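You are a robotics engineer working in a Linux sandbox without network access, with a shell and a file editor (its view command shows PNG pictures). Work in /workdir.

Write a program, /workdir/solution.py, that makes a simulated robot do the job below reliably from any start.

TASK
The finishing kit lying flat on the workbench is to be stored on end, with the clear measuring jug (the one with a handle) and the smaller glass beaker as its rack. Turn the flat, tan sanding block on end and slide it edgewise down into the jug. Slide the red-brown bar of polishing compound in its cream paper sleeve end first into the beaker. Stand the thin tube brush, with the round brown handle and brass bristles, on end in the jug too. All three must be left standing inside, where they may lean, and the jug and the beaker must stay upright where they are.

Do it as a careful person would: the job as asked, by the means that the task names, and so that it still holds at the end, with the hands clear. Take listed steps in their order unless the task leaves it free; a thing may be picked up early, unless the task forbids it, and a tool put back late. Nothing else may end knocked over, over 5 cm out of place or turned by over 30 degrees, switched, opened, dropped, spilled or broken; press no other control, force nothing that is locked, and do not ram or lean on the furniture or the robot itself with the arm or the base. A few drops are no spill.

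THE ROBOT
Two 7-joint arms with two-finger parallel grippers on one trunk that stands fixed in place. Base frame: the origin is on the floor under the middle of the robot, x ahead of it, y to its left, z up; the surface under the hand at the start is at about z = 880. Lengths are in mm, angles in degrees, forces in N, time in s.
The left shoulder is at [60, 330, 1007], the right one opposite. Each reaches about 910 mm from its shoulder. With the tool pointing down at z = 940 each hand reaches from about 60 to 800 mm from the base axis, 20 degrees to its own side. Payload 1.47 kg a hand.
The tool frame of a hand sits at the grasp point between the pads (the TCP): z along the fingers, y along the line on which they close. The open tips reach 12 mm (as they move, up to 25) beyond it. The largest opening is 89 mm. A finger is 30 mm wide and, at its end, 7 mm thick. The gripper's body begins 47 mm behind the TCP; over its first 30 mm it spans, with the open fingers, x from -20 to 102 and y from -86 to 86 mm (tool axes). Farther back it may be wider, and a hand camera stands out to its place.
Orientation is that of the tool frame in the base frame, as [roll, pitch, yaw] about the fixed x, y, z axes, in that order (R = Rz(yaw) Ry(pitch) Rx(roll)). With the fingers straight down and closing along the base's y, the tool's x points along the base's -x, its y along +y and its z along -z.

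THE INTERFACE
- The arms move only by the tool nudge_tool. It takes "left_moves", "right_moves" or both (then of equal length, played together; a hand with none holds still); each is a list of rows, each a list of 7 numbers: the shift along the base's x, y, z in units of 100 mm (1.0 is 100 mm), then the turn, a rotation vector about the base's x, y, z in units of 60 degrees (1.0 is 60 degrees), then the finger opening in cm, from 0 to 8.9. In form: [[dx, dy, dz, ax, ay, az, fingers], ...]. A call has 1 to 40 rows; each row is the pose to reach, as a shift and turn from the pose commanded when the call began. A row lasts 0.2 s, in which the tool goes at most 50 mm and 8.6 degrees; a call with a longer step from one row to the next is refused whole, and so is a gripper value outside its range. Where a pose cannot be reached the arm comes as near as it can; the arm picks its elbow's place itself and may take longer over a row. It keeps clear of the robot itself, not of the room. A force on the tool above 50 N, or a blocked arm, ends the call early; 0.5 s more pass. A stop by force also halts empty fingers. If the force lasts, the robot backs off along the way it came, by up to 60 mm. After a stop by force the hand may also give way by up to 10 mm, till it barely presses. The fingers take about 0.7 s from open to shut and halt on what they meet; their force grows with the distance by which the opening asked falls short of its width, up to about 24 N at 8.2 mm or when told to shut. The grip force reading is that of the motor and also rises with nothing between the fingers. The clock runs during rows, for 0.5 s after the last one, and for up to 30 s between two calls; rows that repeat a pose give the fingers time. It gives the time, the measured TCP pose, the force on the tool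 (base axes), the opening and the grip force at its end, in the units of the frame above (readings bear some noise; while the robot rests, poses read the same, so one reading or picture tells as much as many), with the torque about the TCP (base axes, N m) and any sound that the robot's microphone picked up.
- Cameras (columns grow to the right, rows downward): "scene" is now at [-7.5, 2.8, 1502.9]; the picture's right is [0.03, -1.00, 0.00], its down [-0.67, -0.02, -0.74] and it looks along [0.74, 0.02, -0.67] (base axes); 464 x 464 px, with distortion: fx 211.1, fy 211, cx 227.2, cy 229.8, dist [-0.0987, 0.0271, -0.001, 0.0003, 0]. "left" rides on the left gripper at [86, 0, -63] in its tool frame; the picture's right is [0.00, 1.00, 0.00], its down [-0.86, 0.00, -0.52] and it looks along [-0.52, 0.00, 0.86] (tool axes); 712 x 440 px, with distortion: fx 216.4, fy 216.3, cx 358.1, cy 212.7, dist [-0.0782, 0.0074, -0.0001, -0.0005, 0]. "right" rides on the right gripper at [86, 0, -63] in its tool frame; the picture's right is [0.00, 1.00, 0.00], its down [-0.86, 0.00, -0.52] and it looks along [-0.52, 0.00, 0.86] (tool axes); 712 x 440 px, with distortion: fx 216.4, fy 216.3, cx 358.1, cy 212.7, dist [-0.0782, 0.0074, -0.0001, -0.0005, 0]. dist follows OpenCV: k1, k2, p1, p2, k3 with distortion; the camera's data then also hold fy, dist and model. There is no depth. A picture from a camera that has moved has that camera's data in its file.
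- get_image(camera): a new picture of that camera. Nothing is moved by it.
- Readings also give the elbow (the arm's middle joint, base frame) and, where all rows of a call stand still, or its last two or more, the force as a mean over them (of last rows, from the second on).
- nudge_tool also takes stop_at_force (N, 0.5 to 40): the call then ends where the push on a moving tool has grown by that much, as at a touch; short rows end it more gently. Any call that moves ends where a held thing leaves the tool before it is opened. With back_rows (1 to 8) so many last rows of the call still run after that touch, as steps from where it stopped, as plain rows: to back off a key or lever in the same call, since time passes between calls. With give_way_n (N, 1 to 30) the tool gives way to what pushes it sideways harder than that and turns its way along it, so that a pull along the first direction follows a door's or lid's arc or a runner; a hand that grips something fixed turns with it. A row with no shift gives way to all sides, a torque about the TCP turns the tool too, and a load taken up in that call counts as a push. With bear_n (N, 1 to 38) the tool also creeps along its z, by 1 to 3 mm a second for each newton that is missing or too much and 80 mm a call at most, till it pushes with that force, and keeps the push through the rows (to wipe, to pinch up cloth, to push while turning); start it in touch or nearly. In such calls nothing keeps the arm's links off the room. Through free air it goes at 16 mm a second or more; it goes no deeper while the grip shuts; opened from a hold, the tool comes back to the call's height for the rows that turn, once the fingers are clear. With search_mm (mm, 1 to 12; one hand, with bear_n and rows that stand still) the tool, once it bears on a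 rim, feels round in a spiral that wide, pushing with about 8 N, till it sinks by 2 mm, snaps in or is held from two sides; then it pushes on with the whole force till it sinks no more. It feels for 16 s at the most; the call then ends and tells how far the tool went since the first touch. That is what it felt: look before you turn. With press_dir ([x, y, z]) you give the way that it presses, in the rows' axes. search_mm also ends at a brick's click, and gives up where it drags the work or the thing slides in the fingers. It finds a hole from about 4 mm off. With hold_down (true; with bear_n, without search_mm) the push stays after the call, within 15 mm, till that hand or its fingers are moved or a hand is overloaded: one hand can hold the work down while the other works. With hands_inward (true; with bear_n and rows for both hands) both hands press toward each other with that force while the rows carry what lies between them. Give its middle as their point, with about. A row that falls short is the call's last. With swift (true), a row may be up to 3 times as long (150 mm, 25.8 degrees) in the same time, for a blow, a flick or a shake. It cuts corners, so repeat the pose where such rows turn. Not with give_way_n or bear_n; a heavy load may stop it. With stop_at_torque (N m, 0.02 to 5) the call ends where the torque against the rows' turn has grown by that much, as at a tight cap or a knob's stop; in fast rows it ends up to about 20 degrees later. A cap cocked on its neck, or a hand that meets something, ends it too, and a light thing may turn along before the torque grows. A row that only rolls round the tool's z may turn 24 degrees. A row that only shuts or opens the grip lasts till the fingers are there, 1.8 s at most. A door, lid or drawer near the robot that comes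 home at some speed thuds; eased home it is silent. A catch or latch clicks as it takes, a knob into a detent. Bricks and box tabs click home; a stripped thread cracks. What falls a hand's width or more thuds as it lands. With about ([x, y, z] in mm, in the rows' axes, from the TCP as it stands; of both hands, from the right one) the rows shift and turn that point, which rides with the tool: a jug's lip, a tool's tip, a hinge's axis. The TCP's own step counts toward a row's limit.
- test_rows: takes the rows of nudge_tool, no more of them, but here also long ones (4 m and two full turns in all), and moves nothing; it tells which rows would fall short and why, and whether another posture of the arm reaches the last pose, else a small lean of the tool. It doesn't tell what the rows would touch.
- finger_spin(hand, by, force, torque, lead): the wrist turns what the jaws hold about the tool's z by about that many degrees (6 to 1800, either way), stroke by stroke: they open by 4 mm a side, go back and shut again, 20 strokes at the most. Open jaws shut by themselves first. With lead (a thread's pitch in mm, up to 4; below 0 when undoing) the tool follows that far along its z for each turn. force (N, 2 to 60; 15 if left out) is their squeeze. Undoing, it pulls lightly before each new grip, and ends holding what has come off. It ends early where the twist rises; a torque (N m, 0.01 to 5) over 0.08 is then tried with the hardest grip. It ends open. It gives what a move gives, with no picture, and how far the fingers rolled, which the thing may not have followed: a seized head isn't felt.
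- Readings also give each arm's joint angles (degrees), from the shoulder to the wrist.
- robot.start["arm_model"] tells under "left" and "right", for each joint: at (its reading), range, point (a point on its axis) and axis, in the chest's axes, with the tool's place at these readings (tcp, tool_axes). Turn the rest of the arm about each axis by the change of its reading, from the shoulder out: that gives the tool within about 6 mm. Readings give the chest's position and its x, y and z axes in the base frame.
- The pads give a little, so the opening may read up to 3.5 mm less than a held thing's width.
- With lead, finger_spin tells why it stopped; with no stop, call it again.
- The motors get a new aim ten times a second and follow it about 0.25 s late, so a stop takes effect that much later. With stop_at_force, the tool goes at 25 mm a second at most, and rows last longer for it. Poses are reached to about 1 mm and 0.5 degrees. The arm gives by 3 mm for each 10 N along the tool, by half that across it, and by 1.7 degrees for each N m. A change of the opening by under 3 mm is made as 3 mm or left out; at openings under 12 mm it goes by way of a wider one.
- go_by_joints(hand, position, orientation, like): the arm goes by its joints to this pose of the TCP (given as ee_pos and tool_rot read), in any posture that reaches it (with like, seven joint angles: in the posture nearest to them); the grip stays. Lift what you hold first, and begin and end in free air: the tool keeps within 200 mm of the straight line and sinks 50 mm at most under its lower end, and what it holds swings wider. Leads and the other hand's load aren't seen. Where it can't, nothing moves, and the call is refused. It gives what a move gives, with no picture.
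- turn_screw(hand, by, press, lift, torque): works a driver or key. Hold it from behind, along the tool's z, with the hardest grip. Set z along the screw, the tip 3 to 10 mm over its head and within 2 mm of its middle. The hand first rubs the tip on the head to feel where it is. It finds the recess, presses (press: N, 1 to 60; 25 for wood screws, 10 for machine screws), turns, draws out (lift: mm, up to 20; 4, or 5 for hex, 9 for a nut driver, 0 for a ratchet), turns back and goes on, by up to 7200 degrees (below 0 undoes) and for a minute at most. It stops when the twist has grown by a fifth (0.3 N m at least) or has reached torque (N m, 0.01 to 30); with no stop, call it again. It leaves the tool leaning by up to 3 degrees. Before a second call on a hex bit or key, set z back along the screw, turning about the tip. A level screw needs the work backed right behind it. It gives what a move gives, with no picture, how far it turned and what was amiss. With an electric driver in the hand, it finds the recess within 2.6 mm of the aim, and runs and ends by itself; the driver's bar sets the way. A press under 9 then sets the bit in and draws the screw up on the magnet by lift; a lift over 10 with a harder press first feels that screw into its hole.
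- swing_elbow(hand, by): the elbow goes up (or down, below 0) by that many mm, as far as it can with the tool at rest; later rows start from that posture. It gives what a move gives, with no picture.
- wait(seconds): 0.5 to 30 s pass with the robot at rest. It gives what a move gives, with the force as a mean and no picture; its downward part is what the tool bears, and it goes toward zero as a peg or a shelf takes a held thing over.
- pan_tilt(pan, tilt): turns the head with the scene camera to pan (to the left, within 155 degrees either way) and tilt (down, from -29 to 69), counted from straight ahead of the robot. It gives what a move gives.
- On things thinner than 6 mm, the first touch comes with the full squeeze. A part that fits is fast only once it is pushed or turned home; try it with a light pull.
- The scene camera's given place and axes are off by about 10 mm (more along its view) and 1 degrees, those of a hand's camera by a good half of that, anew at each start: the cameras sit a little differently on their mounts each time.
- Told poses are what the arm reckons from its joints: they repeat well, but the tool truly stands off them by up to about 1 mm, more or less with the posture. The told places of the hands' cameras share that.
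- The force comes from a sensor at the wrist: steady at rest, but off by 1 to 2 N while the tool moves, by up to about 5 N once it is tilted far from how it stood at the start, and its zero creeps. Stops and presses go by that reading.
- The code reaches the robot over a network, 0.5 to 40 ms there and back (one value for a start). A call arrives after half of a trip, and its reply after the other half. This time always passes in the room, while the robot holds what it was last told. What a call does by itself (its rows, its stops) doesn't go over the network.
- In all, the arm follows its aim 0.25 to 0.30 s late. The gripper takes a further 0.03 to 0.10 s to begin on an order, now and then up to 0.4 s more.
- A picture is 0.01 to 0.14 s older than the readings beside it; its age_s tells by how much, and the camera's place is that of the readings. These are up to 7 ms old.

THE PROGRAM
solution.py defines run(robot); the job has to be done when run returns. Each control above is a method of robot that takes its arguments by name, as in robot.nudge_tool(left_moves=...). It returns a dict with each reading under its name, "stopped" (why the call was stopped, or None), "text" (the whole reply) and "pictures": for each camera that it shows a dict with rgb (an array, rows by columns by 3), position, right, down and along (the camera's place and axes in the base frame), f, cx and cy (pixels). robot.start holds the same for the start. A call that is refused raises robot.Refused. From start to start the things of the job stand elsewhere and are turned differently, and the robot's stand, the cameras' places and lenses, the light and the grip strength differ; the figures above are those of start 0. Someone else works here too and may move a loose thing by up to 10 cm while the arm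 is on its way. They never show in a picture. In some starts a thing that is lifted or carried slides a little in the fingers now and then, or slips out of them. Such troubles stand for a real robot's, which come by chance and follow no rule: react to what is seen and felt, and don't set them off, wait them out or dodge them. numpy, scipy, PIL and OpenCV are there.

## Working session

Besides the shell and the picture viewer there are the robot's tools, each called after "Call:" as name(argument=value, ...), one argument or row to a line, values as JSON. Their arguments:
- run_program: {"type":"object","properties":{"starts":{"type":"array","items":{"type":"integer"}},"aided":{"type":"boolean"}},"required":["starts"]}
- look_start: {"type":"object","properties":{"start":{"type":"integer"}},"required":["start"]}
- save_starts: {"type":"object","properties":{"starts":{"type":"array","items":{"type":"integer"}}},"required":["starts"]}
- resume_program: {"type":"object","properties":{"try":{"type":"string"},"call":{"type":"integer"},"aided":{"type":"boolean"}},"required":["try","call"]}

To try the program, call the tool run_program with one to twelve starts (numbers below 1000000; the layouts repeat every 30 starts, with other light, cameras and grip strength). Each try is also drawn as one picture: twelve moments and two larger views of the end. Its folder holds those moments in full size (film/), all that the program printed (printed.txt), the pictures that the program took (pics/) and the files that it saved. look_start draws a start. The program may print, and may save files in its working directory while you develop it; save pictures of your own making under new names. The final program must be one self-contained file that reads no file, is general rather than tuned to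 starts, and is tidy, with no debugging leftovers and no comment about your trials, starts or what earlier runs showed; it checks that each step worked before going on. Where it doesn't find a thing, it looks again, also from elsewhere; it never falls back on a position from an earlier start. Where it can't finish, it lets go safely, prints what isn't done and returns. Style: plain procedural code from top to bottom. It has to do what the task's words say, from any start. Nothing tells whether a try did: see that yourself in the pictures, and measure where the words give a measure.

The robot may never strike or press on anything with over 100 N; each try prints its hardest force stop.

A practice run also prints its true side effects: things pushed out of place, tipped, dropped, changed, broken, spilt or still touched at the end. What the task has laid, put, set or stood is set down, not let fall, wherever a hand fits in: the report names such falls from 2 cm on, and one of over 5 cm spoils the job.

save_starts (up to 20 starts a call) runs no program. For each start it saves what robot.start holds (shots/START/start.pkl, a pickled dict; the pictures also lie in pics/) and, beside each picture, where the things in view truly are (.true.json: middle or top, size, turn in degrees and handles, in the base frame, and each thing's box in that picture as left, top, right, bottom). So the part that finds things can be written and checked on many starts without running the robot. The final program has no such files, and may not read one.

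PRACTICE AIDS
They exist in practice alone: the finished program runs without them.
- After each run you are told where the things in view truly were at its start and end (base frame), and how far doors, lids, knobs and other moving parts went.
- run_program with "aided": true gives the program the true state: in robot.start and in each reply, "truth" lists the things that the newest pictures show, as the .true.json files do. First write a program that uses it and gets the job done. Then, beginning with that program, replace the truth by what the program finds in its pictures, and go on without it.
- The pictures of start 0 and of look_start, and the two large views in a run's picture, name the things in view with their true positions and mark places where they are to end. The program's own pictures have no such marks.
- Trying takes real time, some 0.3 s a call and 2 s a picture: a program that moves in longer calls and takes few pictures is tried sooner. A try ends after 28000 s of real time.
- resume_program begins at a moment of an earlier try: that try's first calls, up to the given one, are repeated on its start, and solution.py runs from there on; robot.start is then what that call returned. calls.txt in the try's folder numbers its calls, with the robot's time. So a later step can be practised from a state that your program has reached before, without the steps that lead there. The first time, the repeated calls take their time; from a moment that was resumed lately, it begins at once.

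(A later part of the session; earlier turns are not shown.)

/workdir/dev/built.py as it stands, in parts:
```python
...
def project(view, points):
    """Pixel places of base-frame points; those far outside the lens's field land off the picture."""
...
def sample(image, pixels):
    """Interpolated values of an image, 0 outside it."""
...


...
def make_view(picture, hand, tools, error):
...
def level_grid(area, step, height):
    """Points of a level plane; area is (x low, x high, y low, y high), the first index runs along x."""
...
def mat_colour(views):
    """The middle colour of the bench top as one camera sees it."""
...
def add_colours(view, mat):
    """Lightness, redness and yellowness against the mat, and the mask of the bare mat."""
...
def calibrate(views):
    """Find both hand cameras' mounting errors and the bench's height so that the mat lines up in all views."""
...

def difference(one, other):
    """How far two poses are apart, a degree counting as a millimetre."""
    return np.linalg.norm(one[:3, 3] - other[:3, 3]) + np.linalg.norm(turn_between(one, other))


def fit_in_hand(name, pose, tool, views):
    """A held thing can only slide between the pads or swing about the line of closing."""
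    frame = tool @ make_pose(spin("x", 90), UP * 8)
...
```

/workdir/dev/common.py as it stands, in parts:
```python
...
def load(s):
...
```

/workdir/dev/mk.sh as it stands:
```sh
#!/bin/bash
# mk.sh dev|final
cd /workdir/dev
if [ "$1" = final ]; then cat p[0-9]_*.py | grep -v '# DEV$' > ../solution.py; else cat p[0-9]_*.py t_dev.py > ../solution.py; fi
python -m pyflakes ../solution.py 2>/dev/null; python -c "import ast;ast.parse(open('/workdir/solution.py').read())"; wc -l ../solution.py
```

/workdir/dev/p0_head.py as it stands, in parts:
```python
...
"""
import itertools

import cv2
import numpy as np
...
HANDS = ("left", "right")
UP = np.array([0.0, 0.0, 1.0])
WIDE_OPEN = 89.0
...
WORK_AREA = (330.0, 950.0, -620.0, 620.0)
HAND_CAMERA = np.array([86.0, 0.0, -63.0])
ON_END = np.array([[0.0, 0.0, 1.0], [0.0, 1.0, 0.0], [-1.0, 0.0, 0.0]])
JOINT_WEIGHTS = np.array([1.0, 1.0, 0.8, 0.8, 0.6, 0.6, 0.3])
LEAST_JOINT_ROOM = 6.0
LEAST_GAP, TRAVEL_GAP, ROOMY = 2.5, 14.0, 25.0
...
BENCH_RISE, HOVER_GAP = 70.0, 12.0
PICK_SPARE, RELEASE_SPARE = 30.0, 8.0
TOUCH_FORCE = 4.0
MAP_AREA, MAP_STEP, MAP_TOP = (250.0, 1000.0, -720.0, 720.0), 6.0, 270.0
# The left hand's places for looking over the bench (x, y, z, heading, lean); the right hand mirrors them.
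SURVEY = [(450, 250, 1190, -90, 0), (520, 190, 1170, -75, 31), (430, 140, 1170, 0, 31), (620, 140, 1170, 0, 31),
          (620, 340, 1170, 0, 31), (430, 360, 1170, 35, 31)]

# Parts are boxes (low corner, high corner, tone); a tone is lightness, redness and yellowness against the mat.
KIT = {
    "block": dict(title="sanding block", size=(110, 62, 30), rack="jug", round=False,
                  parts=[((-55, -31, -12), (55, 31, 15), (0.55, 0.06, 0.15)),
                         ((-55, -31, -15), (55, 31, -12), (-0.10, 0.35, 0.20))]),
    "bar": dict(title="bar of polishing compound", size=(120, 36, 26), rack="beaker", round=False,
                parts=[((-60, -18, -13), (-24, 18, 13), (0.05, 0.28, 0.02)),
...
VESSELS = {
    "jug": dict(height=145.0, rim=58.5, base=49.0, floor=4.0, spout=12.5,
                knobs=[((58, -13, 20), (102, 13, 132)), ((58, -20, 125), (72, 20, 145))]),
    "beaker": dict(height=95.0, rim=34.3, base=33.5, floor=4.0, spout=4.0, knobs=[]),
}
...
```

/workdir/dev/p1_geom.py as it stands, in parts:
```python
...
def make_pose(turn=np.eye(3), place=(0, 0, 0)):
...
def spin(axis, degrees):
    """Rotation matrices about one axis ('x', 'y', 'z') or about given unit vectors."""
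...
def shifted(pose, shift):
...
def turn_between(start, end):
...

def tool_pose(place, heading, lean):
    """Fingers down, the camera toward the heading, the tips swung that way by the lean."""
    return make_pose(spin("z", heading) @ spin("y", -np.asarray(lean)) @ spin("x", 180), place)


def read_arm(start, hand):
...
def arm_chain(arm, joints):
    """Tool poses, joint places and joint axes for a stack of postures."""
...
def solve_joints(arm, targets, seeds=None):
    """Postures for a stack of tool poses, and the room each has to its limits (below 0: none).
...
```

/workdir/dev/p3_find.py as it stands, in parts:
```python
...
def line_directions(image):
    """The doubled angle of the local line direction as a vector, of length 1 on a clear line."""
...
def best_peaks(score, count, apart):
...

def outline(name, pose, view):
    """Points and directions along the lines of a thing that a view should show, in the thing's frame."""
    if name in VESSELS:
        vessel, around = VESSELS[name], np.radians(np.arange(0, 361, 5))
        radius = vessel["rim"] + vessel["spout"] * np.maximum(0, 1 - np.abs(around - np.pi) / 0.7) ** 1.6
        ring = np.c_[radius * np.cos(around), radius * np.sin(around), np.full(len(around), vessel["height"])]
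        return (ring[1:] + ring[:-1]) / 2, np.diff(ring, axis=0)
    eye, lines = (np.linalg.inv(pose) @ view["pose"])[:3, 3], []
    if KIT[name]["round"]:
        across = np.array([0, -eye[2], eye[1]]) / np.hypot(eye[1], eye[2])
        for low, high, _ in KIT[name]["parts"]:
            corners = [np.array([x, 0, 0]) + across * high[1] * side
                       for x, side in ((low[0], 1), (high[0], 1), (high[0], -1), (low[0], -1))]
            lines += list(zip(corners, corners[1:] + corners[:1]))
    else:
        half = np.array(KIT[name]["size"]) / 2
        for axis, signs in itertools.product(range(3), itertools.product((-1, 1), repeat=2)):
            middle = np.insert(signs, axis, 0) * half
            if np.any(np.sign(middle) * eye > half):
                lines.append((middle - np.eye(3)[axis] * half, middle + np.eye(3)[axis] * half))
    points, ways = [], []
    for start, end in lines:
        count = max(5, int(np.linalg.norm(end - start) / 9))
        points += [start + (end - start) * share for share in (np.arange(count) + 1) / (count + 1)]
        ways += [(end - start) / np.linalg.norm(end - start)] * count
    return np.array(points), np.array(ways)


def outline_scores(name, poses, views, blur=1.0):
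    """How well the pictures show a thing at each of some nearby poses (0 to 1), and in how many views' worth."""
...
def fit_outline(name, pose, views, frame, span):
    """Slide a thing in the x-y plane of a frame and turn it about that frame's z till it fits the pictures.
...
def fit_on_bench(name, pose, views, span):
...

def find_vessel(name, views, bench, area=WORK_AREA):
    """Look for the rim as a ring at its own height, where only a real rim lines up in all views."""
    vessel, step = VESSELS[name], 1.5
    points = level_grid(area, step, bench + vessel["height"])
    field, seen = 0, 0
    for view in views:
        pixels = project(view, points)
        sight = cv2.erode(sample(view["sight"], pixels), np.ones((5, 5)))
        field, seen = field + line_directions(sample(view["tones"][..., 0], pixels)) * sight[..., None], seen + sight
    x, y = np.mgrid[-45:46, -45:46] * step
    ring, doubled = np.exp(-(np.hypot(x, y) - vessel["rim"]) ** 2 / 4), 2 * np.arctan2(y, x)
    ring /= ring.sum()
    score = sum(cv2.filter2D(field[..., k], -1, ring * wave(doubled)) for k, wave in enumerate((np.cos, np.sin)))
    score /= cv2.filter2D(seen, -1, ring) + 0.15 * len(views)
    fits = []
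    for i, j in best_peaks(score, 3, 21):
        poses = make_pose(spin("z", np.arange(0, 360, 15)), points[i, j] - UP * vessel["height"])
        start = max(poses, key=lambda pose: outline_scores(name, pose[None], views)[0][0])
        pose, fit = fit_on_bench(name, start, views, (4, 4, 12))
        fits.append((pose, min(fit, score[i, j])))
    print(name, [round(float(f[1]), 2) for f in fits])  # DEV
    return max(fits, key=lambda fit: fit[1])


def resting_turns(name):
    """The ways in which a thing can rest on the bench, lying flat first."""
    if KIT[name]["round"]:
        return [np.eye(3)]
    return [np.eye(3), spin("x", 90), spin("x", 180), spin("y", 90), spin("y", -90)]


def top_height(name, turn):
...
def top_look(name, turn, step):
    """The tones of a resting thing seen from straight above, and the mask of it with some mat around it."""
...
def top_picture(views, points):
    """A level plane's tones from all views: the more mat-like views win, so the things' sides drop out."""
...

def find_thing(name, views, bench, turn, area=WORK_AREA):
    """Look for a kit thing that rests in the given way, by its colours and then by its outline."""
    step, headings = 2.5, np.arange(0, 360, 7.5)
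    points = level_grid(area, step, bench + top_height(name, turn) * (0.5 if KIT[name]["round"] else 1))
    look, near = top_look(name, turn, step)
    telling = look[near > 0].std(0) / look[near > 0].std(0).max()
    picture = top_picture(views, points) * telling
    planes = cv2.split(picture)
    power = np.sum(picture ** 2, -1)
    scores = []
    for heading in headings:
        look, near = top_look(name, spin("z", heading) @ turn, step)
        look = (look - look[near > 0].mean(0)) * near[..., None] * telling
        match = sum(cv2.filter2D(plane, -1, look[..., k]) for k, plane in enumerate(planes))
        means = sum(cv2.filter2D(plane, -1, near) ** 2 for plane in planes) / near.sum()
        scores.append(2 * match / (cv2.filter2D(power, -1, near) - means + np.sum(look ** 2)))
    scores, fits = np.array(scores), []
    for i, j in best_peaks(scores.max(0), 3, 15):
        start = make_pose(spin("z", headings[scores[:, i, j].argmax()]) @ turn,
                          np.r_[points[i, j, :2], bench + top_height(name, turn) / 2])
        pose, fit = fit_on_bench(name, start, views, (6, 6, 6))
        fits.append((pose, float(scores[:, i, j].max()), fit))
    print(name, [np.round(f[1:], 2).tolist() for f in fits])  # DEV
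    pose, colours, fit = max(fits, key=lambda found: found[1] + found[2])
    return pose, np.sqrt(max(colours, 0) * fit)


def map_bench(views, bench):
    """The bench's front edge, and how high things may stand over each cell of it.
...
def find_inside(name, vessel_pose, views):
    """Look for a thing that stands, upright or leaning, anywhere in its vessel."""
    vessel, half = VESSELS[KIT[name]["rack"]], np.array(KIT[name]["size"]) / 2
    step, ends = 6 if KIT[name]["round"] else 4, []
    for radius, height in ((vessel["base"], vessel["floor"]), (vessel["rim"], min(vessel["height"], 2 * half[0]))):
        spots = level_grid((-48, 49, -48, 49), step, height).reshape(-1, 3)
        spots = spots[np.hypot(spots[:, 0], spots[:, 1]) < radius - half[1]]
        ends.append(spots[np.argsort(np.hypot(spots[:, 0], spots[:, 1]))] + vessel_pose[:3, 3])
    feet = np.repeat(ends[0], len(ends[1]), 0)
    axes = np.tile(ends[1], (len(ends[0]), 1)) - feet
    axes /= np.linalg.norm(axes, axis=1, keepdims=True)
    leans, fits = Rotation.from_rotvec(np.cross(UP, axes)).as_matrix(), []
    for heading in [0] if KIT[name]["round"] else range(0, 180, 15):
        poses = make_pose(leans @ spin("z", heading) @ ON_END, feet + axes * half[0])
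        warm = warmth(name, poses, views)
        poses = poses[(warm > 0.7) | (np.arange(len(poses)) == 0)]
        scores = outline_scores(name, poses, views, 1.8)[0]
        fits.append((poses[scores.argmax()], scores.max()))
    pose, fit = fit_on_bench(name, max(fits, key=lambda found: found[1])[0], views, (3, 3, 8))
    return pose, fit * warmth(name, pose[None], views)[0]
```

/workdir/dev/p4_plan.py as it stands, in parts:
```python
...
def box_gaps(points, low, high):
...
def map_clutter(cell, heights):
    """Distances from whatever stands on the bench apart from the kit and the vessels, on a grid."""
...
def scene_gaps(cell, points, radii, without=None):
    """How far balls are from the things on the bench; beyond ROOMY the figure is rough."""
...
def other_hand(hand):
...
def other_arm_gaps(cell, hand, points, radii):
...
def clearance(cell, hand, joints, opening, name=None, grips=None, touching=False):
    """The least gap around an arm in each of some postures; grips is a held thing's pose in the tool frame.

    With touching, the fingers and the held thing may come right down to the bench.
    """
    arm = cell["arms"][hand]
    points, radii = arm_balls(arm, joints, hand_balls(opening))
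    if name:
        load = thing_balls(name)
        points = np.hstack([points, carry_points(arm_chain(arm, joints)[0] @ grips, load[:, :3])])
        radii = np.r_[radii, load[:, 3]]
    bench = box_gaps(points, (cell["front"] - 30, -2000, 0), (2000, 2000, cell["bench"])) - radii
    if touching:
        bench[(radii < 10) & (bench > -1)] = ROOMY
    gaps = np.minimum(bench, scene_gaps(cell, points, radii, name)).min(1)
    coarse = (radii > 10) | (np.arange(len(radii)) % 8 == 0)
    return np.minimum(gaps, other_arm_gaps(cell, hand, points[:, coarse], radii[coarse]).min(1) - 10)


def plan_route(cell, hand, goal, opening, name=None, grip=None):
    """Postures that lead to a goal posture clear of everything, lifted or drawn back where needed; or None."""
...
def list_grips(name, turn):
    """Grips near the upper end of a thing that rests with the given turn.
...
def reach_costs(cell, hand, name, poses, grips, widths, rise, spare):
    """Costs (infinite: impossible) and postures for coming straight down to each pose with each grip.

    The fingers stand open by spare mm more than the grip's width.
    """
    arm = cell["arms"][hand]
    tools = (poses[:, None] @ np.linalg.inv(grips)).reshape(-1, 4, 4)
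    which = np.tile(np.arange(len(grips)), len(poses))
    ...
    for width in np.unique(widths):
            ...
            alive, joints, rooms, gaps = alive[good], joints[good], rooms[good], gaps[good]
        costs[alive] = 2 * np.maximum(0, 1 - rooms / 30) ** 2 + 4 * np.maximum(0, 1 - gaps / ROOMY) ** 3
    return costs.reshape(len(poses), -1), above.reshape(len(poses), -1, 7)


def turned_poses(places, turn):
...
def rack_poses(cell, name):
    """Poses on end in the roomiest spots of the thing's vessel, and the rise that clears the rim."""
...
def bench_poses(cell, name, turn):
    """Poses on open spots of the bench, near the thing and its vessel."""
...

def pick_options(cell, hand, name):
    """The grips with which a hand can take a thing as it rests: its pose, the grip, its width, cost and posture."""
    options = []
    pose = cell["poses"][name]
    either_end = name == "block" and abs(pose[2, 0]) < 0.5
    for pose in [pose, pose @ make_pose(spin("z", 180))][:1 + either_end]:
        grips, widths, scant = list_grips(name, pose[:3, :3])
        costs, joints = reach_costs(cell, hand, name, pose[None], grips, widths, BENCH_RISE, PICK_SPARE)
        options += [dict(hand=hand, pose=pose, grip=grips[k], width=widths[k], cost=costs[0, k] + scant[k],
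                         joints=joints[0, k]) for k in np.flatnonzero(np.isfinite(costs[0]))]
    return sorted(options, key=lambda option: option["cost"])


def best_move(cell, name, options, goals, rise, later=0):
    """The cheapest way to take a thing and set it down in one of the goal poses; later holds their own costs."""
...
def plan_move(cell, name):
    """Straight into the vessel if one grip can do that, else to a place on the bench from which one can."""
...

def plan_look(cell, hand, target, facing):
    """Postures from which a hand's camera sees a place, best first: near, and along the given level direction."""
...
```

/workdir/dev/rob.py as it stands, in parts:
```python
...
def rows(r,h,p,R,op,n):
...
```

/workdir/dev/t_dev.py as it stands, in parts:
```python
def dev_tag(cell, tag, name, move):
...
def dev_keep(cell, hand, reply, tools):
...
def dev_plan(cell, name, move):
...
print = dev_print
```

View /workdir/dev/v/a.png

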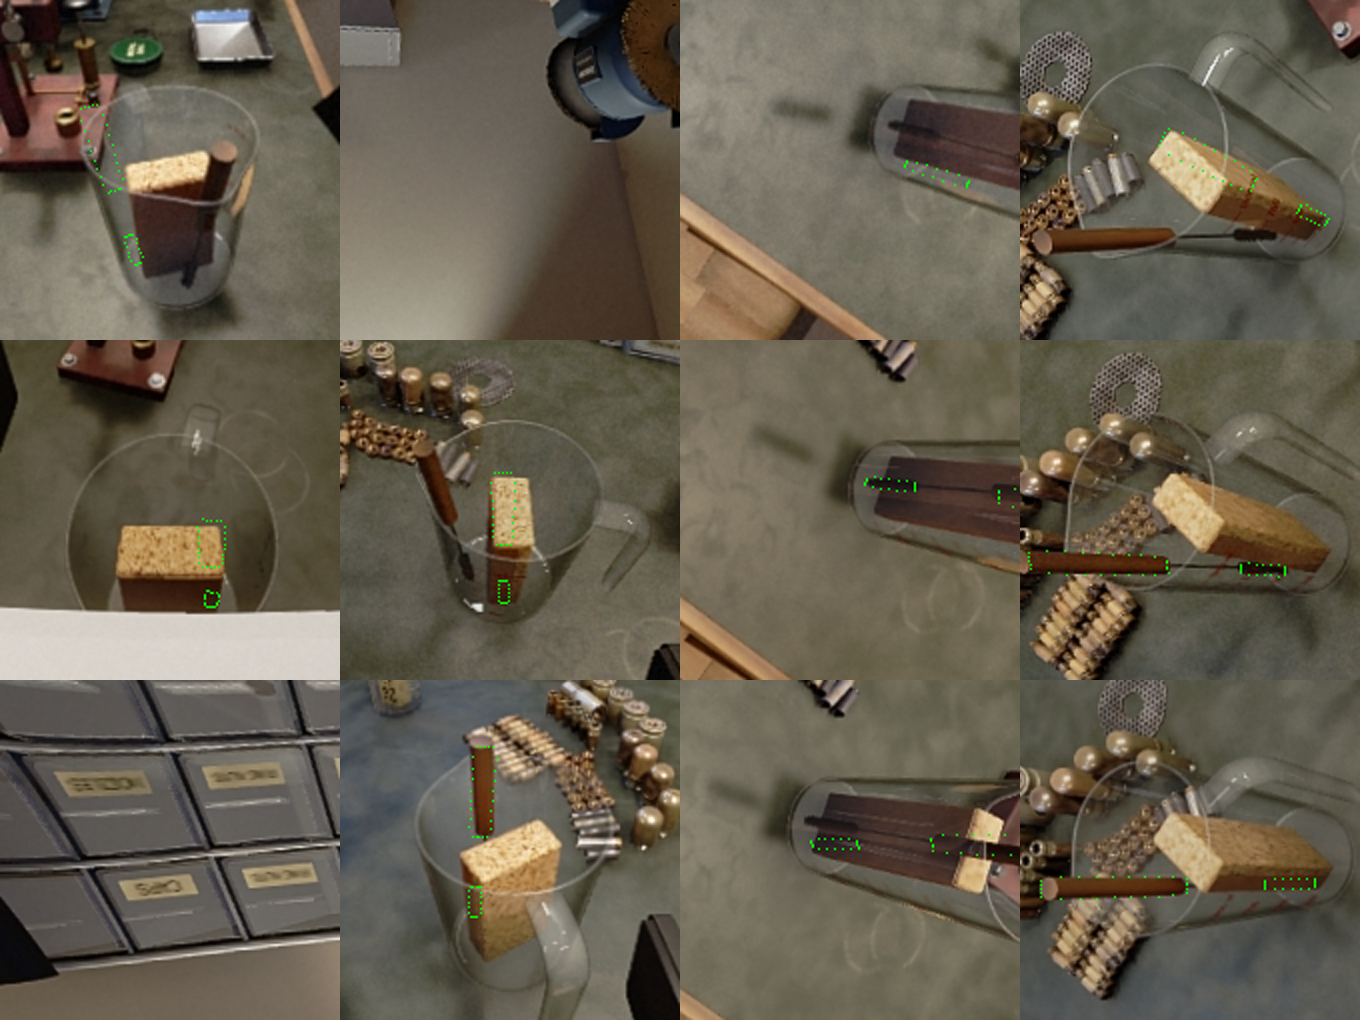

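```bash
cd /workdir/dev && python - <<'EOF'
import re
def sub(f,a,b):
    s=open(f).read(); assert s.count(a)==1,(f,a,s.count(a)); open(f,'w').write(s.replace(a,b))
def func(f,name,new):
    s=open(f).read(); m=re.search(r'^def %s\(.*?(?=^\n\n|\Z)'%name,s,re.S|re.M); assert m,name
    open(f,'w').write(s[:m.start()]+new.lstrip('\n')+s[m.end():])
func('p3_find.py','find_vessel','''
def search_area(near, reach):
    if near is None:
        return WORK_AREA
    return near[0, 3] - reach, near[0, 3] + reach, near[1, 3] - reach, near[1, 3] + reach


def find_vessel(name, views, bench, known=None):
    """Look for the rim as a ring at its own height, where only a real rim lines up in all views.

    A known earlier pose narrows the search and is tried too. Returns the best pose and its score.
    """
    vessel, step = VESSELS[name], 1.5
    points = level_grid(search_area(known, 200), step, bench + vessel["height"])
    field, seen = 0, 0
    for view in views:
        pixels = project(view, points)
        sight = cv2.erode(sample(view["sight"], pixels), np.ones((5, 5)))
        field, seen = field + line_directions(sample(view["tones"][..., 0], pixels)) * sight[..., None], seen + sight
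    x, y = np.mgrid[-45:46, -45:46] * step
    ring, doubled = np.exp(-(np.hypot(x, y) - vessel["rim"]) ** 2 / 4), 2 * np.arctan2(y, x)
    ring /= ring.sum()
    score = sum(cv2.filter2D(field[..., k], -1, ring * wave(doubled)) for k, wave in enumerate((np.cos, np.sin)))
    score /= cv2.filter2D(seen, -1, ring) + 0.15 * len(views)
    fits = []
    for i, j in list(best_peaks(score, 3, 21)) + [np.array(score.shape) // 2] * (known is not None):
        poses = make_pose(spin("z", np.arange(0, 360, 15)), points[i, j] - UP * vessel["height"])
        start = max(poses, key=lambda pose: outline_scores(name, pose[None], views)[0][0])
        pose, fit = fit_on_bench(name, start, views, (4, 4, 12))
        fits.append((pose, np.sqrt(fit * best_around(score, i, j))))
    print("    ", name, [round(float(f[1]), 2) for f in fits])  # DEV
    return max(fits, key=lambda fit: fit[1])
''')
sub('p3_find.py','''def outline(name''','''def best_around(score, i, j):
    return float(score[max(i - 2, 0):i + 3, max(j - 2, 0):j + 3].max(initial=0))


def outline(name''')
func('p3_find.py','find_thing','''
def find_thing(name, views, bench, turn, known=None):
    """Look for a kit thing that rests in the given way, by its colours and then by its outline.

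    A known earlier pose narrows the search and is tried too. Returns the best pose and its score.
    """
    step, headings = 2.5, np.arange(0, 360, 7.5)
    height = top_height(name, turn)
    points = level_grid(search_area(known, 220), step, bench + height * (0.5 if KIT[name]["round"] else 1))
    look, near = top_look(name, turn, step)
    telling = look[near > 0].std(0) / look[near > 0].std(0).max()
    picture = top_picture(views, points) * telling
    planes = cv2.split(picture)
    power = np.sum(picture ** 2, -1)
    scores = []
    for heading in headings:
        look, near = top_look(name, spin("z", heading) @ turn, step)
        look = (look - look[near > 0].mean(0)) * near[..., None] * telling
        match = sum(cv2.filter2D(plane, -1, look[..., k]) for k, plane in enumerate(planes))
        means = sum(cv2.filter2D(plane, -1, near) ** 2 for plane in planes) / near.sum()
        scores.append(2 * match / (cv2.filter2D(power, -1, near) - means + np.sum(look ** 2)))
    scores, starts = np.array(scores), []
    for i, j in best_peaks(scores.max(0), 4, 15):
        k = scores[:, i, j].argmax()
        start = make_pose(spin("z", headings[k]) @ turn, (*points[i, j, :2], bench + height / 2))
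        starts.append((start, best_around(scores[k], i, j)))
    if known is not None:
        starts = [start for start in starts if np.linalg.norm(start[0][:2, 3] - known[:2, 3]) > 12]
        starts.append((known, best_around(scores[0], *np.array(scores[0].shape) // 2)))
    fits = []
    for start, colours in starts:
        pose, fit = fit_on_bench(name, start, views, (6, 6, 6))
        fits.append((pose, np.cbrt(colours * fit ** 2)))
    print("    ", name, [round(float(f[1]), 2) for f in fits])  # DEV
    return max(fits, key=lambda fit: fit[1])
''')
sub('p3_find.py','''    for radius, height in ((vessel["base"], vessel["floor"]), (vessel["rim"], min(vessel["height"], 2 * half[0]))):
        spots = level_grid((-48, 49, -48, 49), step, height).reshape(-1, 3)
''','''    mouth = vessel["rim"] + vessel["spout"] * KIT[name]["round"]
    for radius, height in ((vessel["base"], vessel["floor"]), (mouth, min(vessel["height"], 2 * half[0]))):
        spots = level_grid((-60, 61, -60, 61), step, height).reshape(-1, 3)
''')
sub('p3_find.py','step, ends = 6 if KIT[name]["round"] else 4, []','step, ends = 5, []')
sub('p3_find.py','''    return [np.eye(3), spin("x", 90), spin("x", 180), spin("y", 90), spin("y", -90)]''','''    return [np.eye(3), spin("x", 90), spin("x", 180), ON_END]''')
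s=open('p3_find.py').read()
m=re.search(r'^def map_bench\(.*?(?=^\n\n|\Z)',s,re.S|re.M); mb=m.group(0); s=s[:m.start()]+s[m.end()+2:]
s+='''

def fit_in_hand(name, grip, tool, views):
    """Correct a held thing's pose in the tool frame; it can only slide between the pads or swing about their line."""
    frame, span = tool @ make_pose(spin("x", 90), UP * 8), np.array([9.0, 9.0, 9.0])
    pose, score = fit_outline(name, tool @ grip, views, frame, span)
    if score < HELD_SCORE or difference(pose, tool @ grip) > 10:
        for swing, sag in itertools.product((-54, -36, -18, 0, 18, 36, 54), (0, 15)):
            start = shifted(frame @ make_pose(spin("z", swing)) @ np.linalg.inv(frame) @ tool @ grip, -UP * sag)
            other, other_score = fit_outline(name, start, views, frame, span)
            if other_score > score + 0.03:
                pose, score = other, other_score
    return np.linalg.inv(tool) @ pose, score


'''+mb
open('p3_find.py','w').write(s)
sub('p1_geom.py','def tool_pose(','''def difference(one, other):
    """How far two poses are apart, a degree counting as a millimetre."""
    shift = one[..., :3, 3] - other[..., :3, 3]
    return np.linalg.norm(shift, axis=-1) + np.linalg.norm(turn_between(one, other), axis=-1)


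def tool_pose(''')
# planner
sub('p4_plan.py','''    bench = box_gaps(points, (cell["front"] - 30, -2000, 0), (2000, 2000, cell["bench"])) - radii
''','''    bench = points[..., 2] - cell["bench"] - radii
''')
sub('p4_plan.py','''        costs[alive] = 2 * np.maximum(0, 1 - rooms / 30) ** 2 + 4 * np.maximum(0, 1 - gaps / ROOMY) ** 3
''','''        across = np.maximum(0, -tools[alive, 1, 3] * np.sign(arm["shoulder"][1]))
        costs[alive] = 2 * np.maximum(0, 1 - rooms / 30) ** 2 + 4 * np.maximum(0, 1 - gaps / ROOMY) ** 3 + across / 200
''')
func('p4_plan.py','pick_options','''
def pick_options(cell, hand, name):
    """The ways in which a hand can take a thing as it rests, cheapest first; ways that failed before cost more."""
    options, pose = [], cell["poses"][name]
    either_end = name == "block" and abs(pose[2, 0]) < 0.5
    for pose in [pose, pose @ make_pose(spin("z", 180))][:1 + either_end]:
        grips, widths, scant = list_grips(name, pose[:3, :3])
        costs, joints = reach_costs(cell, hand, name, pose[None], grips, widths, BENCH_RISE, PICK_SPARE)
        costs = costs[0] + scant + sum(0.6 * (difference(grips, grip) < 15) for grip in cell["failed"][name])
        options += [dict(hand=hand, pose=pose, grip=grips[k], width=widths[k], cost=costs[k], joints=joints[0, k])
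                    for k in np.flatnonzero(np.isfinite(costs))]
    return sorted(options, key=lambda option: option["cost"])
''')
func('p4_plan.py','plan_look','''
def plan_looks(cell, move):
    """Postures from which the free hand sees a held thing over its goal, best first: near, and from the side."""
    hand, watcher = move["hand"], other_hand(move["hand"])
    tool = move["goal"] @ np.linalg.inv(move["grip"])
    lowered = solve_joints(cell["arms"][hand], tool[None], joints_now(cell, hand))[0][0]
    later = dict(cell, reading={**cell["reading"], hand + "_joint angles": lowered})
    bearing, down, distance = np.transpose(list(itertools.product(range(0, 360, 15), (25, 40, 55), (230, 290, 360))))
    sight = (spin("z", bearing) @ spin("y", down))[..., 0]
    eyes = move["goal"][:3, 3] + UP * (move["rise"] - 25) - sight * distance[:, None]
    tools = tool_pose(eyes, bearing, 105 - down) @ make_pose(place=-HAND_CAMERA)
    joints, room = solve_joints(cell["arms"][watcher], tools)
    line = eyes[:, None] + sight[:, None] * (distance[:, None, None] - 90) * np.linspace(0, 1, 12)[:, None]
    free = np.minimum(other_arm_gaps(cell, watcher, line, 0), scene_gaps(cell, line, 0)).min(1)
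    gaps = np.minimum(*(clearance(state, watcher, joints, WIDE_OPEN) for state in (cell, later)))
    costs = (2 - 2 * np.abs(sight @ tool[:3, 1]) + distance / 200 + np.abs(down - 40) / 40
             + np.maximum(0, 1 - free / 20) + np.maximum(0, 1 - room / 30) + np.maximum(0, 1 - gaps / 60)
             + np.linalg.norm((joints - joints_now(cell, watcher)) * JOINT_WEIGHTS, axis=1) / 200)
    costs[(room < LEAST_JOINT_ROOM) | (gaps < ROOMY)] = np.inf
    postures = []
    while np.isfinite(costs.min()) and len(postures) < 8:
        postures.append(joints[costs.argmin()])
        costs[np.linalg.norm(eyes - eyes[costs.argmin()], axis=1) < 110] = np.inf
    return postures
''')
sub('p4_plan.py','def plan_looks(','''def plan_from_hand(cell, name, move, goals, rise):
    """The best of some goals for a thing already held. The last few millimetres are left to touch."""
    held = dict(move, cost=0.0, joints=joints_now(cell, move["hand"]))
    move = best_move(cell, name, [held], shifted(goals, UP * LEEWAY), rise - LEEWAY)
    return move and dict(move, goal=shifted(move["goal"], -UP * LEEWAY), rise=rise)


def plan_looks(''')
sub('p0_head.py','import itertools\n','import itertools\nimport warnings\n')
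sub('p0_head.py','TOUCH_FORCE = 4.0\n','''TOUCH_FORCE, LEEWAY = 4.0, 8.0
THING_SCORE, VESSEL_SCORE, INSIDE_SCORE, HELD_SCORE = 0.40, 0.29, 0.25, 0.36
''')
sub('p0_head.py','''(430, 360, 1170, 35, 31)]
''','''(430, 360, 1170, 35, 31)]
ELSEWHERE = [(450, 480, 1180, 20, 31), (610, 450, 1190, 10, 31), (660, 240, 1190, 0, 40), (530, 130, 1150, 0, 20),
             SURVEY[-1]]
''')
open('util.py','w').write('''import re
def sub(f,a,b):
    s=open(f).read(); assert s.count(a)==1,(f,a,s.count(a)); open(f,'w').write(s.replace(a,b))
def func(f,name,new):
    s=open(f).read(); m=re.search(r'^def %s\\(.*?(?=^\\n\\n|\\Z)'%name,s,re.S|re.M); assert m,name
    open(f,'w').write(s[:m.start()]+new.lstrip('\\n')+s[m.end():])
''')
EOF
cat > p5_move.py <<'EOF'


# ---------------------------------------------------------------- moving

def joints_now(cell, hand):
    return np.array(cell["reading"][hand + "_joint angles"], float)


def tool_now(cell, hand):
    turn = Rotation.from_euler("xyz", cell["reading"][hand + "_tool_rot"], degrees=True).as_matrix()
    return make_pose(turn, cell["reading"][hand + "_ee_pos"])


def opening_now(cell, hand):
    return float(np.clip(cell["reading"][hand + "_opening"], 0, WIDE_OPEN))


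def command(cell, control, **arguments):
    """Give the robot one order; tells whether it was "done", "stopped" or "refused"."""
    try:
        cell["reading"] = getattr(cell["robot"], control)(**arguments)
    except cell["robot"].Refused:
        dev_refused(cell, control, arguments)  # DEV
        return "refused"
    if cell["reading"]["stopped"] and "as much as was asked" not in cell["reading"]["stopped"]: print("   STOPPED", control, cell["reading"]["stopped"][:110])  # DEV
    return "stopped" if cell["reading"]["stopped"] else "done"


def follow(cell, paths, **options):
    """Lead hands through tool poses, a row to each, with the fingers as last asked; True if nothing stopped them."""
    moves = {}
    for hand, poses in paths.items():
        start = tool_now(cell, hand)
        moves[hand + "_moves"] = np.c_[(poses[:, :3, 3] - start[:3, 3]) / 100, turn_between(start, poses) / 60,
                                       np.full(len(poses), cell["asked"][hand] / 10)].tolist()
    return command(cell, "nudge_tool", **moves, **options) == "done"


def set_fingers(cell, hand, opening):
    cell["asked"][hand] = min(opening, WIDE_OPEN)
    follow(cell, {hand: np.array([tool_now(cell, hand)] * 3)})


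def slide_to(cell, targets, step=40.0):
    """Move hands straight to their target poses, by at most step mm a row."""
    ways = {hand: (target[:3, 3] - tool_now(cell, hand)[:3, 3], turn_between(tool_now(cell, hand), target))
            for hand, target in targets.items()}
    count = max(int(max(np.linalg.norm(shift), 5 * np.linalg.norm(turn)) / step) + 1 for shift, turn in ways.values())
    shares, paths = np.linspace(0, 1, min(count, 40) + 1)[1:], {}
    for hand, (shift, turn) in ways.items():
        start = tool_now(cell, hand)
        paths[hand] = make_pose(spin(turn, shares) @ start[:3, :3], start[:3, 3] + np.outer(shares, shift))
    return follow(cell, paths)


def rise_to(cell, hand, height):
    tool = tool_now(cell, hand)
    return slide_to(cell, {hand: shifted(tool, UP * max(0, height - tool[2, 3]))}, step=15.0)


def feel_down(cell, hand, stages):
    """Go straight down, by stages of (depth reached, mm a row), till a light touch. Returns the depth gone."""
    start, depths = tool_now(cell, hand), [0.0]
    for depth, step in stages:
        if depth > depths[-1]:
            depths += list(np.linspace(depths[-1], depth, int((depth - depths[-1]) / step) + 2)[1:])
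    follow(cell, {hand: shifted(start, np.outer(depths[1:], -UP))}, stop_at_force=TOUCH_FORCE)
    print("   feel", round(start[2, 3] - tool_now(cell, hand)[2, 3], 1), "of", depths[-1], cell["reading"][hand + "_contact_force"])  # DEV
    return start[2, 3] - tool_now(cell, hand)[2, 3]


def go_to_posture(cell, hand, joints):
    """Go by the joints; where the robot declines that, lead the tool along the same way in rows."""
    tools = arm_chain(cell["arms"][hand], np.linspace(joints_now(cell, hand), joints, 25)[1:])[0]
    orientation = Rotation.from_matrix(tools[-1, :3, :3]).as_euler("xyz", degrees=True)
    outcome = command(cell, "go_by_joints", hand=hand, position=tools[-1, :3, 3].tolist(),
                      orientation=orientation.tolist(), like=joints.tolist())
    arrived = follow(cell, {hand: tools}) if outcome == "refused" else outcome == "done"
    if difference(tool_now(cell, hand), tools[-1]) > 4: print("   SHORT", hand, difference(tool_now(cell, hand), tools[-1]).round())  # DEV
    return arrived and difference(tool_now(cell, hand), tools[-1]) < 12


def travel(cell, hand, goal, name=None, grip=None):
    """Take an arm to a posture by a clear route, in legs short enough to stay on it."""
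    route = plan_route(cell, hand, goal, opening_now(cell, hand), name, grip)
    if route is None:
        print("   NO ROUTE", hand, joints_now(cell, hand), goal.round())  # DEV
        return False
    for posture in route:
        start = joints_now(cell, hand)
        count = int(np.abs((posture - start) * JOINT_WEIGHTS).max() / 40) + 1
        if not all(go_to_posture(cell, hand, joints) for joints in np.linspace(start, posture, count + 1)[1:]):
            return False
        if np.abs(joints_now(cell, hand) - posture).max() > 20: print("   POSTURE OFF", hand, (joints_now(cell, hand) - posture).round(), posture.round())  # DEV
    return True


def survey_pose(hand, x, y, z, heading, lean):
    side = 1 if hand == "left" else -1
    return tool_pose((x, y * side, z), heading * side, lean)


def survey_posture(cell, hand, place):
    return solve_joints(cell["arms"][hand], survey_pose(hand, *place)[None])[0][0]


def park(cell, hand):
    """Take an empty hand back to its own side, high over the bench."""
    goal = survey_posture(cell, hand, SURVEY[-1])
    return np.abs(joints_now(cell, hand) - goal).max() < 12 or travel(cell, hand, goal)


def clear_hands(cell):
    """Park both hands, open. One that finds no way waits for the other, and then tries again from higher up."""
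    for attempt in range(4):
        stuck = [hand for hand in HANDS if not park(cell, hand)]
        if not stuck:
            break
        for hand in stuck * (attempt > 0):
            slide_to(cell, {hand: shifted(tool_now(cell, hand), (-15, 0, 45))}, step=15.0)
    for hand in HANDS:
        if cell["asked"][hand] < WIDE_OPEN:
            set_fingers(cell, hand, WIDE_OPEN)
    return not stuck


# ---------------------------------------------------------------- looking

def look(cell, hand):
    reply = cell["robot"].get_image(camera=hand)
    tools = [(tool_now(cell, each), opening_now(cell, each)) for each in HANDS]
    dev_keep(cell, hand, reply, tools)  # DEV
    view = make_view(reply["pictures"][hand], hand, tools, cell["errors"].get(hand))
    if hand in cell["mats"]:
        add_colours(view, cell["mats"][hand])
    return view


def sweep(cell, places):
    views = []
    for place in places:
        slide_to(cell, {hand: survey_pose(hand, *place) for hand in HANDS})
        views += [look(cell, hand) for hand in HANDS]
    return views


def locate_vessel(cell, name, views):
    pose, score = find_vessel(name, views, cell["bench"], cell["poses"].get(name))
    cell["states"][name] = "standing" if score > VESSEL_SCORE else "missing"
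    if score > VESSEL_SCORE:
        cell["poses"][name] = pose


def locate_thing(cell, name, views):
    """Find a kit thing in its vessel or on the bench; once handled, it may rest on any side."""
    rack, handled = KIT[name]["rack"], name in cell["handled"]
    inside, inside_score = None, 0
    if handled and rack in cell["poses"]:
        inside, inside_score = find_inside(name, cell["poses"][rack], views)
        print("     inside", name, round(inside_score, 2))  # DEV
    pose, score = None, 0
    if cell["states"][name] != "stored" or inside_score < 1.4 * INSIDE_SCORE:
        turns = resting_turns(name)[:None if handled else 1]
        pose, score = max((find_thing(name, views, cell["bench"], turn) for turn in turns), key=lambda found: found[1])
        if inside is not None and np.linalg.norm(pose[:2, 3] - cell["poses"][rack][:2, 3]) < VESSELS[rack]["rim"]:
            score = 0
    if score > THING_SCORE and score > inside_score:
        cell["states"][name], cell["poses"][name] = "loose", pose
    elif inside_score > INSIDE_SCORE:
        cell["states"][name], cell["poses"][name] = "stored", inside
    else:
        cell["states"][name] = "missing"


def locate_all(cell, views):
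    """Find everything in the given views; for what they don't show, look from elsewhere too."""
    for again in (False, True):
        names = [name for name, state in cell["states"].items() if not again or state == "missing"]
        if again and names:
            views = views + sweep(cell, ELSEWHERE)
        for name in names:
            (locate_vessel if name in VESSELS else locate_thing)(cell, name, views)
    print("%.0fs" % cell["reading"]["time_s"], "survey", cell["states"])  # DEV


def first_survey(cell):
    """Look over the whole bench, set the cameras right by its mat, and find the things and the clutter."""
    views = [look(cell, hand) for hand in HANDS]
    for hand in HANDS:
        go_to_posture(cell, hand, survey_posture(cell, hand, SURVEY[0]))
    views += [look(cell, hand) for hand in HANDS] + sweep(cell, SURVEY[1:])
    cell["mats"] = {hand: mat_colour([view for view in views if view["hand"] == hand]) for hand in HANDS}
    for view in views:
        add_colours(view, cell["mats"][view["hand"]])
    cell["errors"], cell["bench"] = calibrate(views)
    locate_all(cell, views)
    cell["front"], heights = map_bench(views, cell["bench"])
    cell["clutter"] = map_clutter(cell, heights)


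def survey(cell):
    dev_tag(cell, "resurvey", None, None)  # DEV
    locate_all(cell, sweep(cell, SURVEY[2:]))
EOF
cat > p6_job.py <<'EOF'


# ---------------------------------------------------------------- the job

def holds(cell, move):
    return abs(opening_now(cell, move["hand"]) - move["width"] + 1.5) < 4.5


def let_go(cell, move, spare, height):
    set_fingers(cell, move["hand"], move["width"] + spare)
    rise_to(cell, move["hand"], height)


def take(cell, name, move):
    """Look at a thing once more from close by, grip it and lift it; True if it is in the hand."""
    hand, known = move["hand"], cell["poses"][name]
    set_fingers(cell, hand, move["width"] + PICK_SPARE)
    if not travel(cell, hand, move["joints"]):
        return False
    dev_tag(cell, "pre", name, move)  # DEV
    pose, score = find_thing(name, [look(cell, each) for each in HANDS], cell["bench"], known[:3, :3], known)
    print("   again", name, round(score, 2), round(difference(pose, known), 1))  # DEV
    if score < THING_SCORE or difference(pose, known) > 12:
        return False
    tool = pose @ np.linalg.inv(known) @ move["pose"] @ np.linalg.inv(move["grip"])
    above = tool[2, 3] + BENCH_RISE
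    slide_to(cell, {hand: shifted(tool, UP * BENCH_RISE)})
    cell["handled"].add(name)
    if KIT[name]["round"]:
        depth = feel_down(cell, hand, [(BENCH_RISE - 5, 5), (BENCH_RISE + 9, 1)])
        rise_to(cell, hand, above - depth + 2.5)
    else:
        depth = feel_down(cell, hand, [(BENCH_RISE, 5)])
    if depth > BENCH_RISE - 5:
        set_fingers(cell, hand, 0)
        print("   grip", cell["reading"][hand + "_opening"], cell["reading"][hand + "_grasp_force"], (tool_now(cell, hand) - tool)[:3, 3].round(1))  # DEV
        if holds(cell, move) and rise_to(cell, hand, above) and holds(cell, move):
            return True
    let_go(cell, move, PICK_SPARE, above)
    return False


def watch(cell, name, move, skip):
    """See how the held thing sits in the fingers and where its vessel stands, if need be from several sides.

    The first skip viewpoints are passed over. Returns the grip as seen, or None if the pictures leave doubt.
    """
    hand, rack = move["hand"], KIT[name]["rack"]
    dev_tag(cell, "hover", name, move)  # DEV
    views, postures, known = [look(cell, hand)], plan_looks(cell, move), cell["poses"][rack]
    for posture in postures[skip:] + postures[:skip]:
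        if not travel(cell, other_hand(hand), posture):
            continue
        views.append(look(cell, other_hand(hand)))
        if not holds(cell, move):
            return None
        grip, score = fit_in_hand(name, move["grip"], tool_now(cell, hand), views)
        print("   in hand", round(score, 2), (np.linalg.inv(grip) - np.linalg.inv(move["grip"]))[:3, 3].round(1), turn_between(grip, move["grip"])[1].round(1))  # DEV
        sure, last = score > HELD_SCORE, len(views) > 3
        if move["stores"]:
            pose, score = find_vessel(rack, views, cell["bench"], known)
            shift = pose[:3, 3] - known[:3, 3]
            print("   rack", round(score, 2), shift.round(1))  # DEV
            if score < VESSEL_SCORE or (np.linalg.norm(shift) > 8 and not last):
                if last:
                    return None
                continue
            cell["poses"][rack] = shifted(known, shift / 2) if np.linalg.norm(shift) < 4 else pose
        if sure or last:
            return grip if sure else move["grip"]
    return None


def follow_vessel(cell, name, move, before):
    """Shift the goal, and what already stands in the vessel, by as much as the vessel is found to have moved."""
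    rack = KIT[name]["rack"]
    shift = cell["poses"][rack][:3, 3] - before[:3, 3]
    for other in KIT:
        if cell["states"][other] == "stored" and KIT[other]["rack"] == rack:
            cell["poses"][other] = shifted(cell["poses"][other], shift)
    return shifted(move["goal"], shift)


def lower(cell, name, move):
    """Lower the held thing till it stands, and let go; if it meets something on the way, rise again instead."""
    hand, rise = move["hand"], move["rise"]
    hover = shifted(move["goal"] @ np.linalg.inv(move["grip"]), UP * rise)
    slide_to(cell, {hand: hover}, step=15.0)
    if difference(tool_now(cell, hand), hover) > 5:
        return False
    depth = feel_down(cell, hand, [(2 * HOVER_GAP * move["stores"], 3), (rise - 12, 20), (rise + 9, 1.2)])
    if depth < rise - 30 and holds(cell, move):
        rise_to(cell, hand, hover[2, 3])
        return False
    cell["poses"][name] = move["goal"]
    cell["states"][name] = "stored" if move["stores"] else "loose"
    dev_tag(cell, "down", name, move); look(cell, other_hand(hand))  # DEV
    let_go(cell, move, RELEASE_SPARE, hover[2, 3])
    return True


def deliver(cell, name, move):
    """Carry the held thing to its goal, aim anew by what is seen there, and set it down; True once it stands."""
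    hand, arrived = move["hand"], False
    for attempt in range(4):
        if not holds(cell, move):
            return False
        if not arrived:
            park(cell, other_hand(hand))
            arrived = travel(cell, hand, move["goal_joints"], name, move["grip"])
            if not arrived:
                continue
        before = cell["poses"][KIT[name]["rack"]]
        grip = watch(cell, name, move, attempt)
        if grip is None:
            return False
        move["grip"], goal = grip, follow_vessel(cell, name, move, before)
        goals = rack_poses(cell, name)[0] if move["stores"] else turned_poses([goal[:3, 3]], goal[:3, :3])
        revised = plan_from_hand(cell, name, move, goal[None], move["rise"])
        if not revised:
            park(cell, other_hand(hand))
            revised = plan_from_hand(cell, name, move, goals, move["rise"])
        if not revised:
            return False
        move.update(revised)
        hover = shifted(move["goal"] @ np.linalg.inv(grip), UP * move["rise"])
        arrived = difference(tool_now(cell, hand), hover) < 35
        if arrived and lower(cell, name, move):
            return True
    return False


def put_back(cell, name, move):
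    """Set a thing that can't go on down on an open spot, or failing that where it was taken from."""
    hand = move["hand"]
    print("   PUT BACK", name)  # DEV
    park(cell, other_hand(hand))
    for turn in [move["pose"][:3, :3]] + resting_turns(name):
        back = plan_from_hand(cell, name, dict(move, stores=False), bench_poses(cell, name, turn), BENCH_RISE)
        if back and travel(cell, hand, back["goal_joints"], name, move["grip"]) and lower(cell, name, back):
            return
        if not holds(cell, move):
            return
    travel(cell, hand, move["taken_at"], name, move["grip"])
    height = tool_now(cell, hand)[2, 3]
    feel_down(cell, hand, [(height - cell["bench"], 10)])
    let_go(cell, move, PICK_SPARE, height)


def handle(cell, name):
    """Move a loose thing into its vessel, by way of the bench where it needs a new grip. Ends at the first mishap."""
    for _ in range(3):
        move = plan_move(cell, name)
        if not move:
            print("   NO PLAN", name)  # DEV
            return
        dev_plan(cell, name, move)  # DEV
        move["taken_at"], planned_grip = move["joints"], move["grip"]
        taken = take(cell, name, move)
        if not (taken and deliver(cell, name, move)):
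            cell["failed"][name].append(planned_grip)
            if taken and holds(cell, move):
                put_back(cell, name, move)
            return
        if move["stores"] or not clear_hands(cell):
            return


def run(robot):
    warnings.filterwarnings("ignore", "Gimbal lock")
    cell = dict(robot=robot, reading=robot.start, arms={hand: read_arm(robot.start, hand) for hand in HANDS},
                asked=dict.fromkeys(HANDS, WIDE_OPEN), errors={}, mats={}, poses={}, handled=set(),
                states=dict.fromkeys([*VESSELS, *KIT], "missing"), failed={name: [] for name in KIT})
    first_survey(cell)
    states = cell["states"]
    for name in KIT:
        for _ in range(MOST_TRIES):
            if states[name] == "stored":
                break
            if states[name] == "loose" and states[KIT[name]["rack"]] == "standing":
                handle(cell, name)
            if not clear_hands(cell):
                print("Not finished: an arm has no clear way back.")
                return report(cell)
            survey(cell)
    report(cell)


def report(cell):
    undone = [f"the {name} was not seen standing upright" for name in VESSELS if cell["states"][name] != "standing"]
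    undone += [f"the {thing['title']} is not in the {thing['rack']}" if cell["states"][name] == "loose" else
               f"the {thing['title']} was not seen in the {thing['rack']} or on the bench"
               for name, thing in KIT.items() if cell["states"][name] != "stored"]
    print("Not done: " + "; ".join(undone) + "." if undone else "Done: all three things stand in their vessels.")
    print("time", cell["reading"]["time_s"])  # DEV
EOF
cat >> t_dev.py <<'EOF'


def dev_refused(cell, control, arguments):
    import sys
    print("   REFUSED", control, sys.exc_info()[1], arguments.get("hand"), np.round(arguments.get("like", 0)), [joints_now(cell, h).round() for h in HANDS])
EOF
sed -i 's/^TOUCH_FORCE, LEEWAY/MOST_TRIES = 6\nTOUCH_FORCE, LEEWAY/' p0_head.py; ./mk.sh dev
python - <<'EOF'
from data import *
# feasibility of the sweeps with least-motion IK
st=common.load(0)[0]
for h in HANDS:
    arm=read_arm(st,h); q=solve_joints(arm,survey_pose(h,*SURVEY[-1])[None])[0]; P=survey_pose(h,*SURVEY[-1])
    for pl in SURVEY[2:]+ELSEWHERE:
        Q=survey_pose(h,*pl); w=turn_between(P,Q); rm=99
        for s in np.linspace(0,1,8)[1:]:
            q,r=solve_joints(arm,make_pose(spin(w,np.array(s))@P[:3,:3],P[:3,3]+s*(Q-P)[:3,3])[None],q); rm=min(rm,r[0])
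        P=Q
        if h=='left': print(pl,q[0],round(rm))
print(solve_joints(read_arm(st,'left'),survey_pose('left',*SURVEY[-1])[None]))
EOF
```

```text
1337 ../solution.py
(430, 140, 1170, 0, 31) [ 12.  -33.   16.8 123.4  -5.9  61.   30. ] 53
(620, 140, 1170, 0, 31) [  6.3   1.1  16.4  93.8 -14.1  56.9  27.4] 61
(620, 340, 1170, 0, 31) [ -3.9  -6.5   2.5 103.    1.2  52.5  -1.8] 63
(430, 360, 1170, 35, 31) [-11.5 -39.9  11.6 127.9 -10.3  65.7  36.4] 53
(450, 480, 1180, 20, 31) [ -7.  -34.2  -9.9 124.3  -8.5  58.6   5.6] 53
(610, 450, 1190, 10, 31) [ -0.4  -5.5 -11.6  98.5   0.1  55.9  -2.3] 60
(660, 240, 1190, 0, 40) [ 8.9 -2.1  1.4 99.9 -9.7 43.1 15.1] 67
(530, 130, 1150, 0, 20) [ 15.9  -7.4  10.  101.   -7.9  68.3  27.8] 68
(430, 360, 1170, 35, 31) [  2.8 -38.7   2.6 127.4 -19.3  67.9  43.8] 54
(array([[ -4.6, -39.1,   7.3, 127.7, -14.7,  66.6,  40. ]]), array([53.3]))
```

```bash
cd /workdir/dev
cat > lg.sh <<'EOF'
#!/bin/bash
# short log of a batch: lg.sh 007
for d in /workdir/runs/$1_start*; do echo "== $(basename $d)"; grep -E "STOPPED|REFUSED|SHORT|NO ROUTE|NO PLAN|POSTURE|PUT BACK|missing|Done|Not |s (block|bar|brush) " $d/log.txt | cut -c1-${2:-150}; done
EOF
chmod +x lg.sh
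```

```text
(no output)
```

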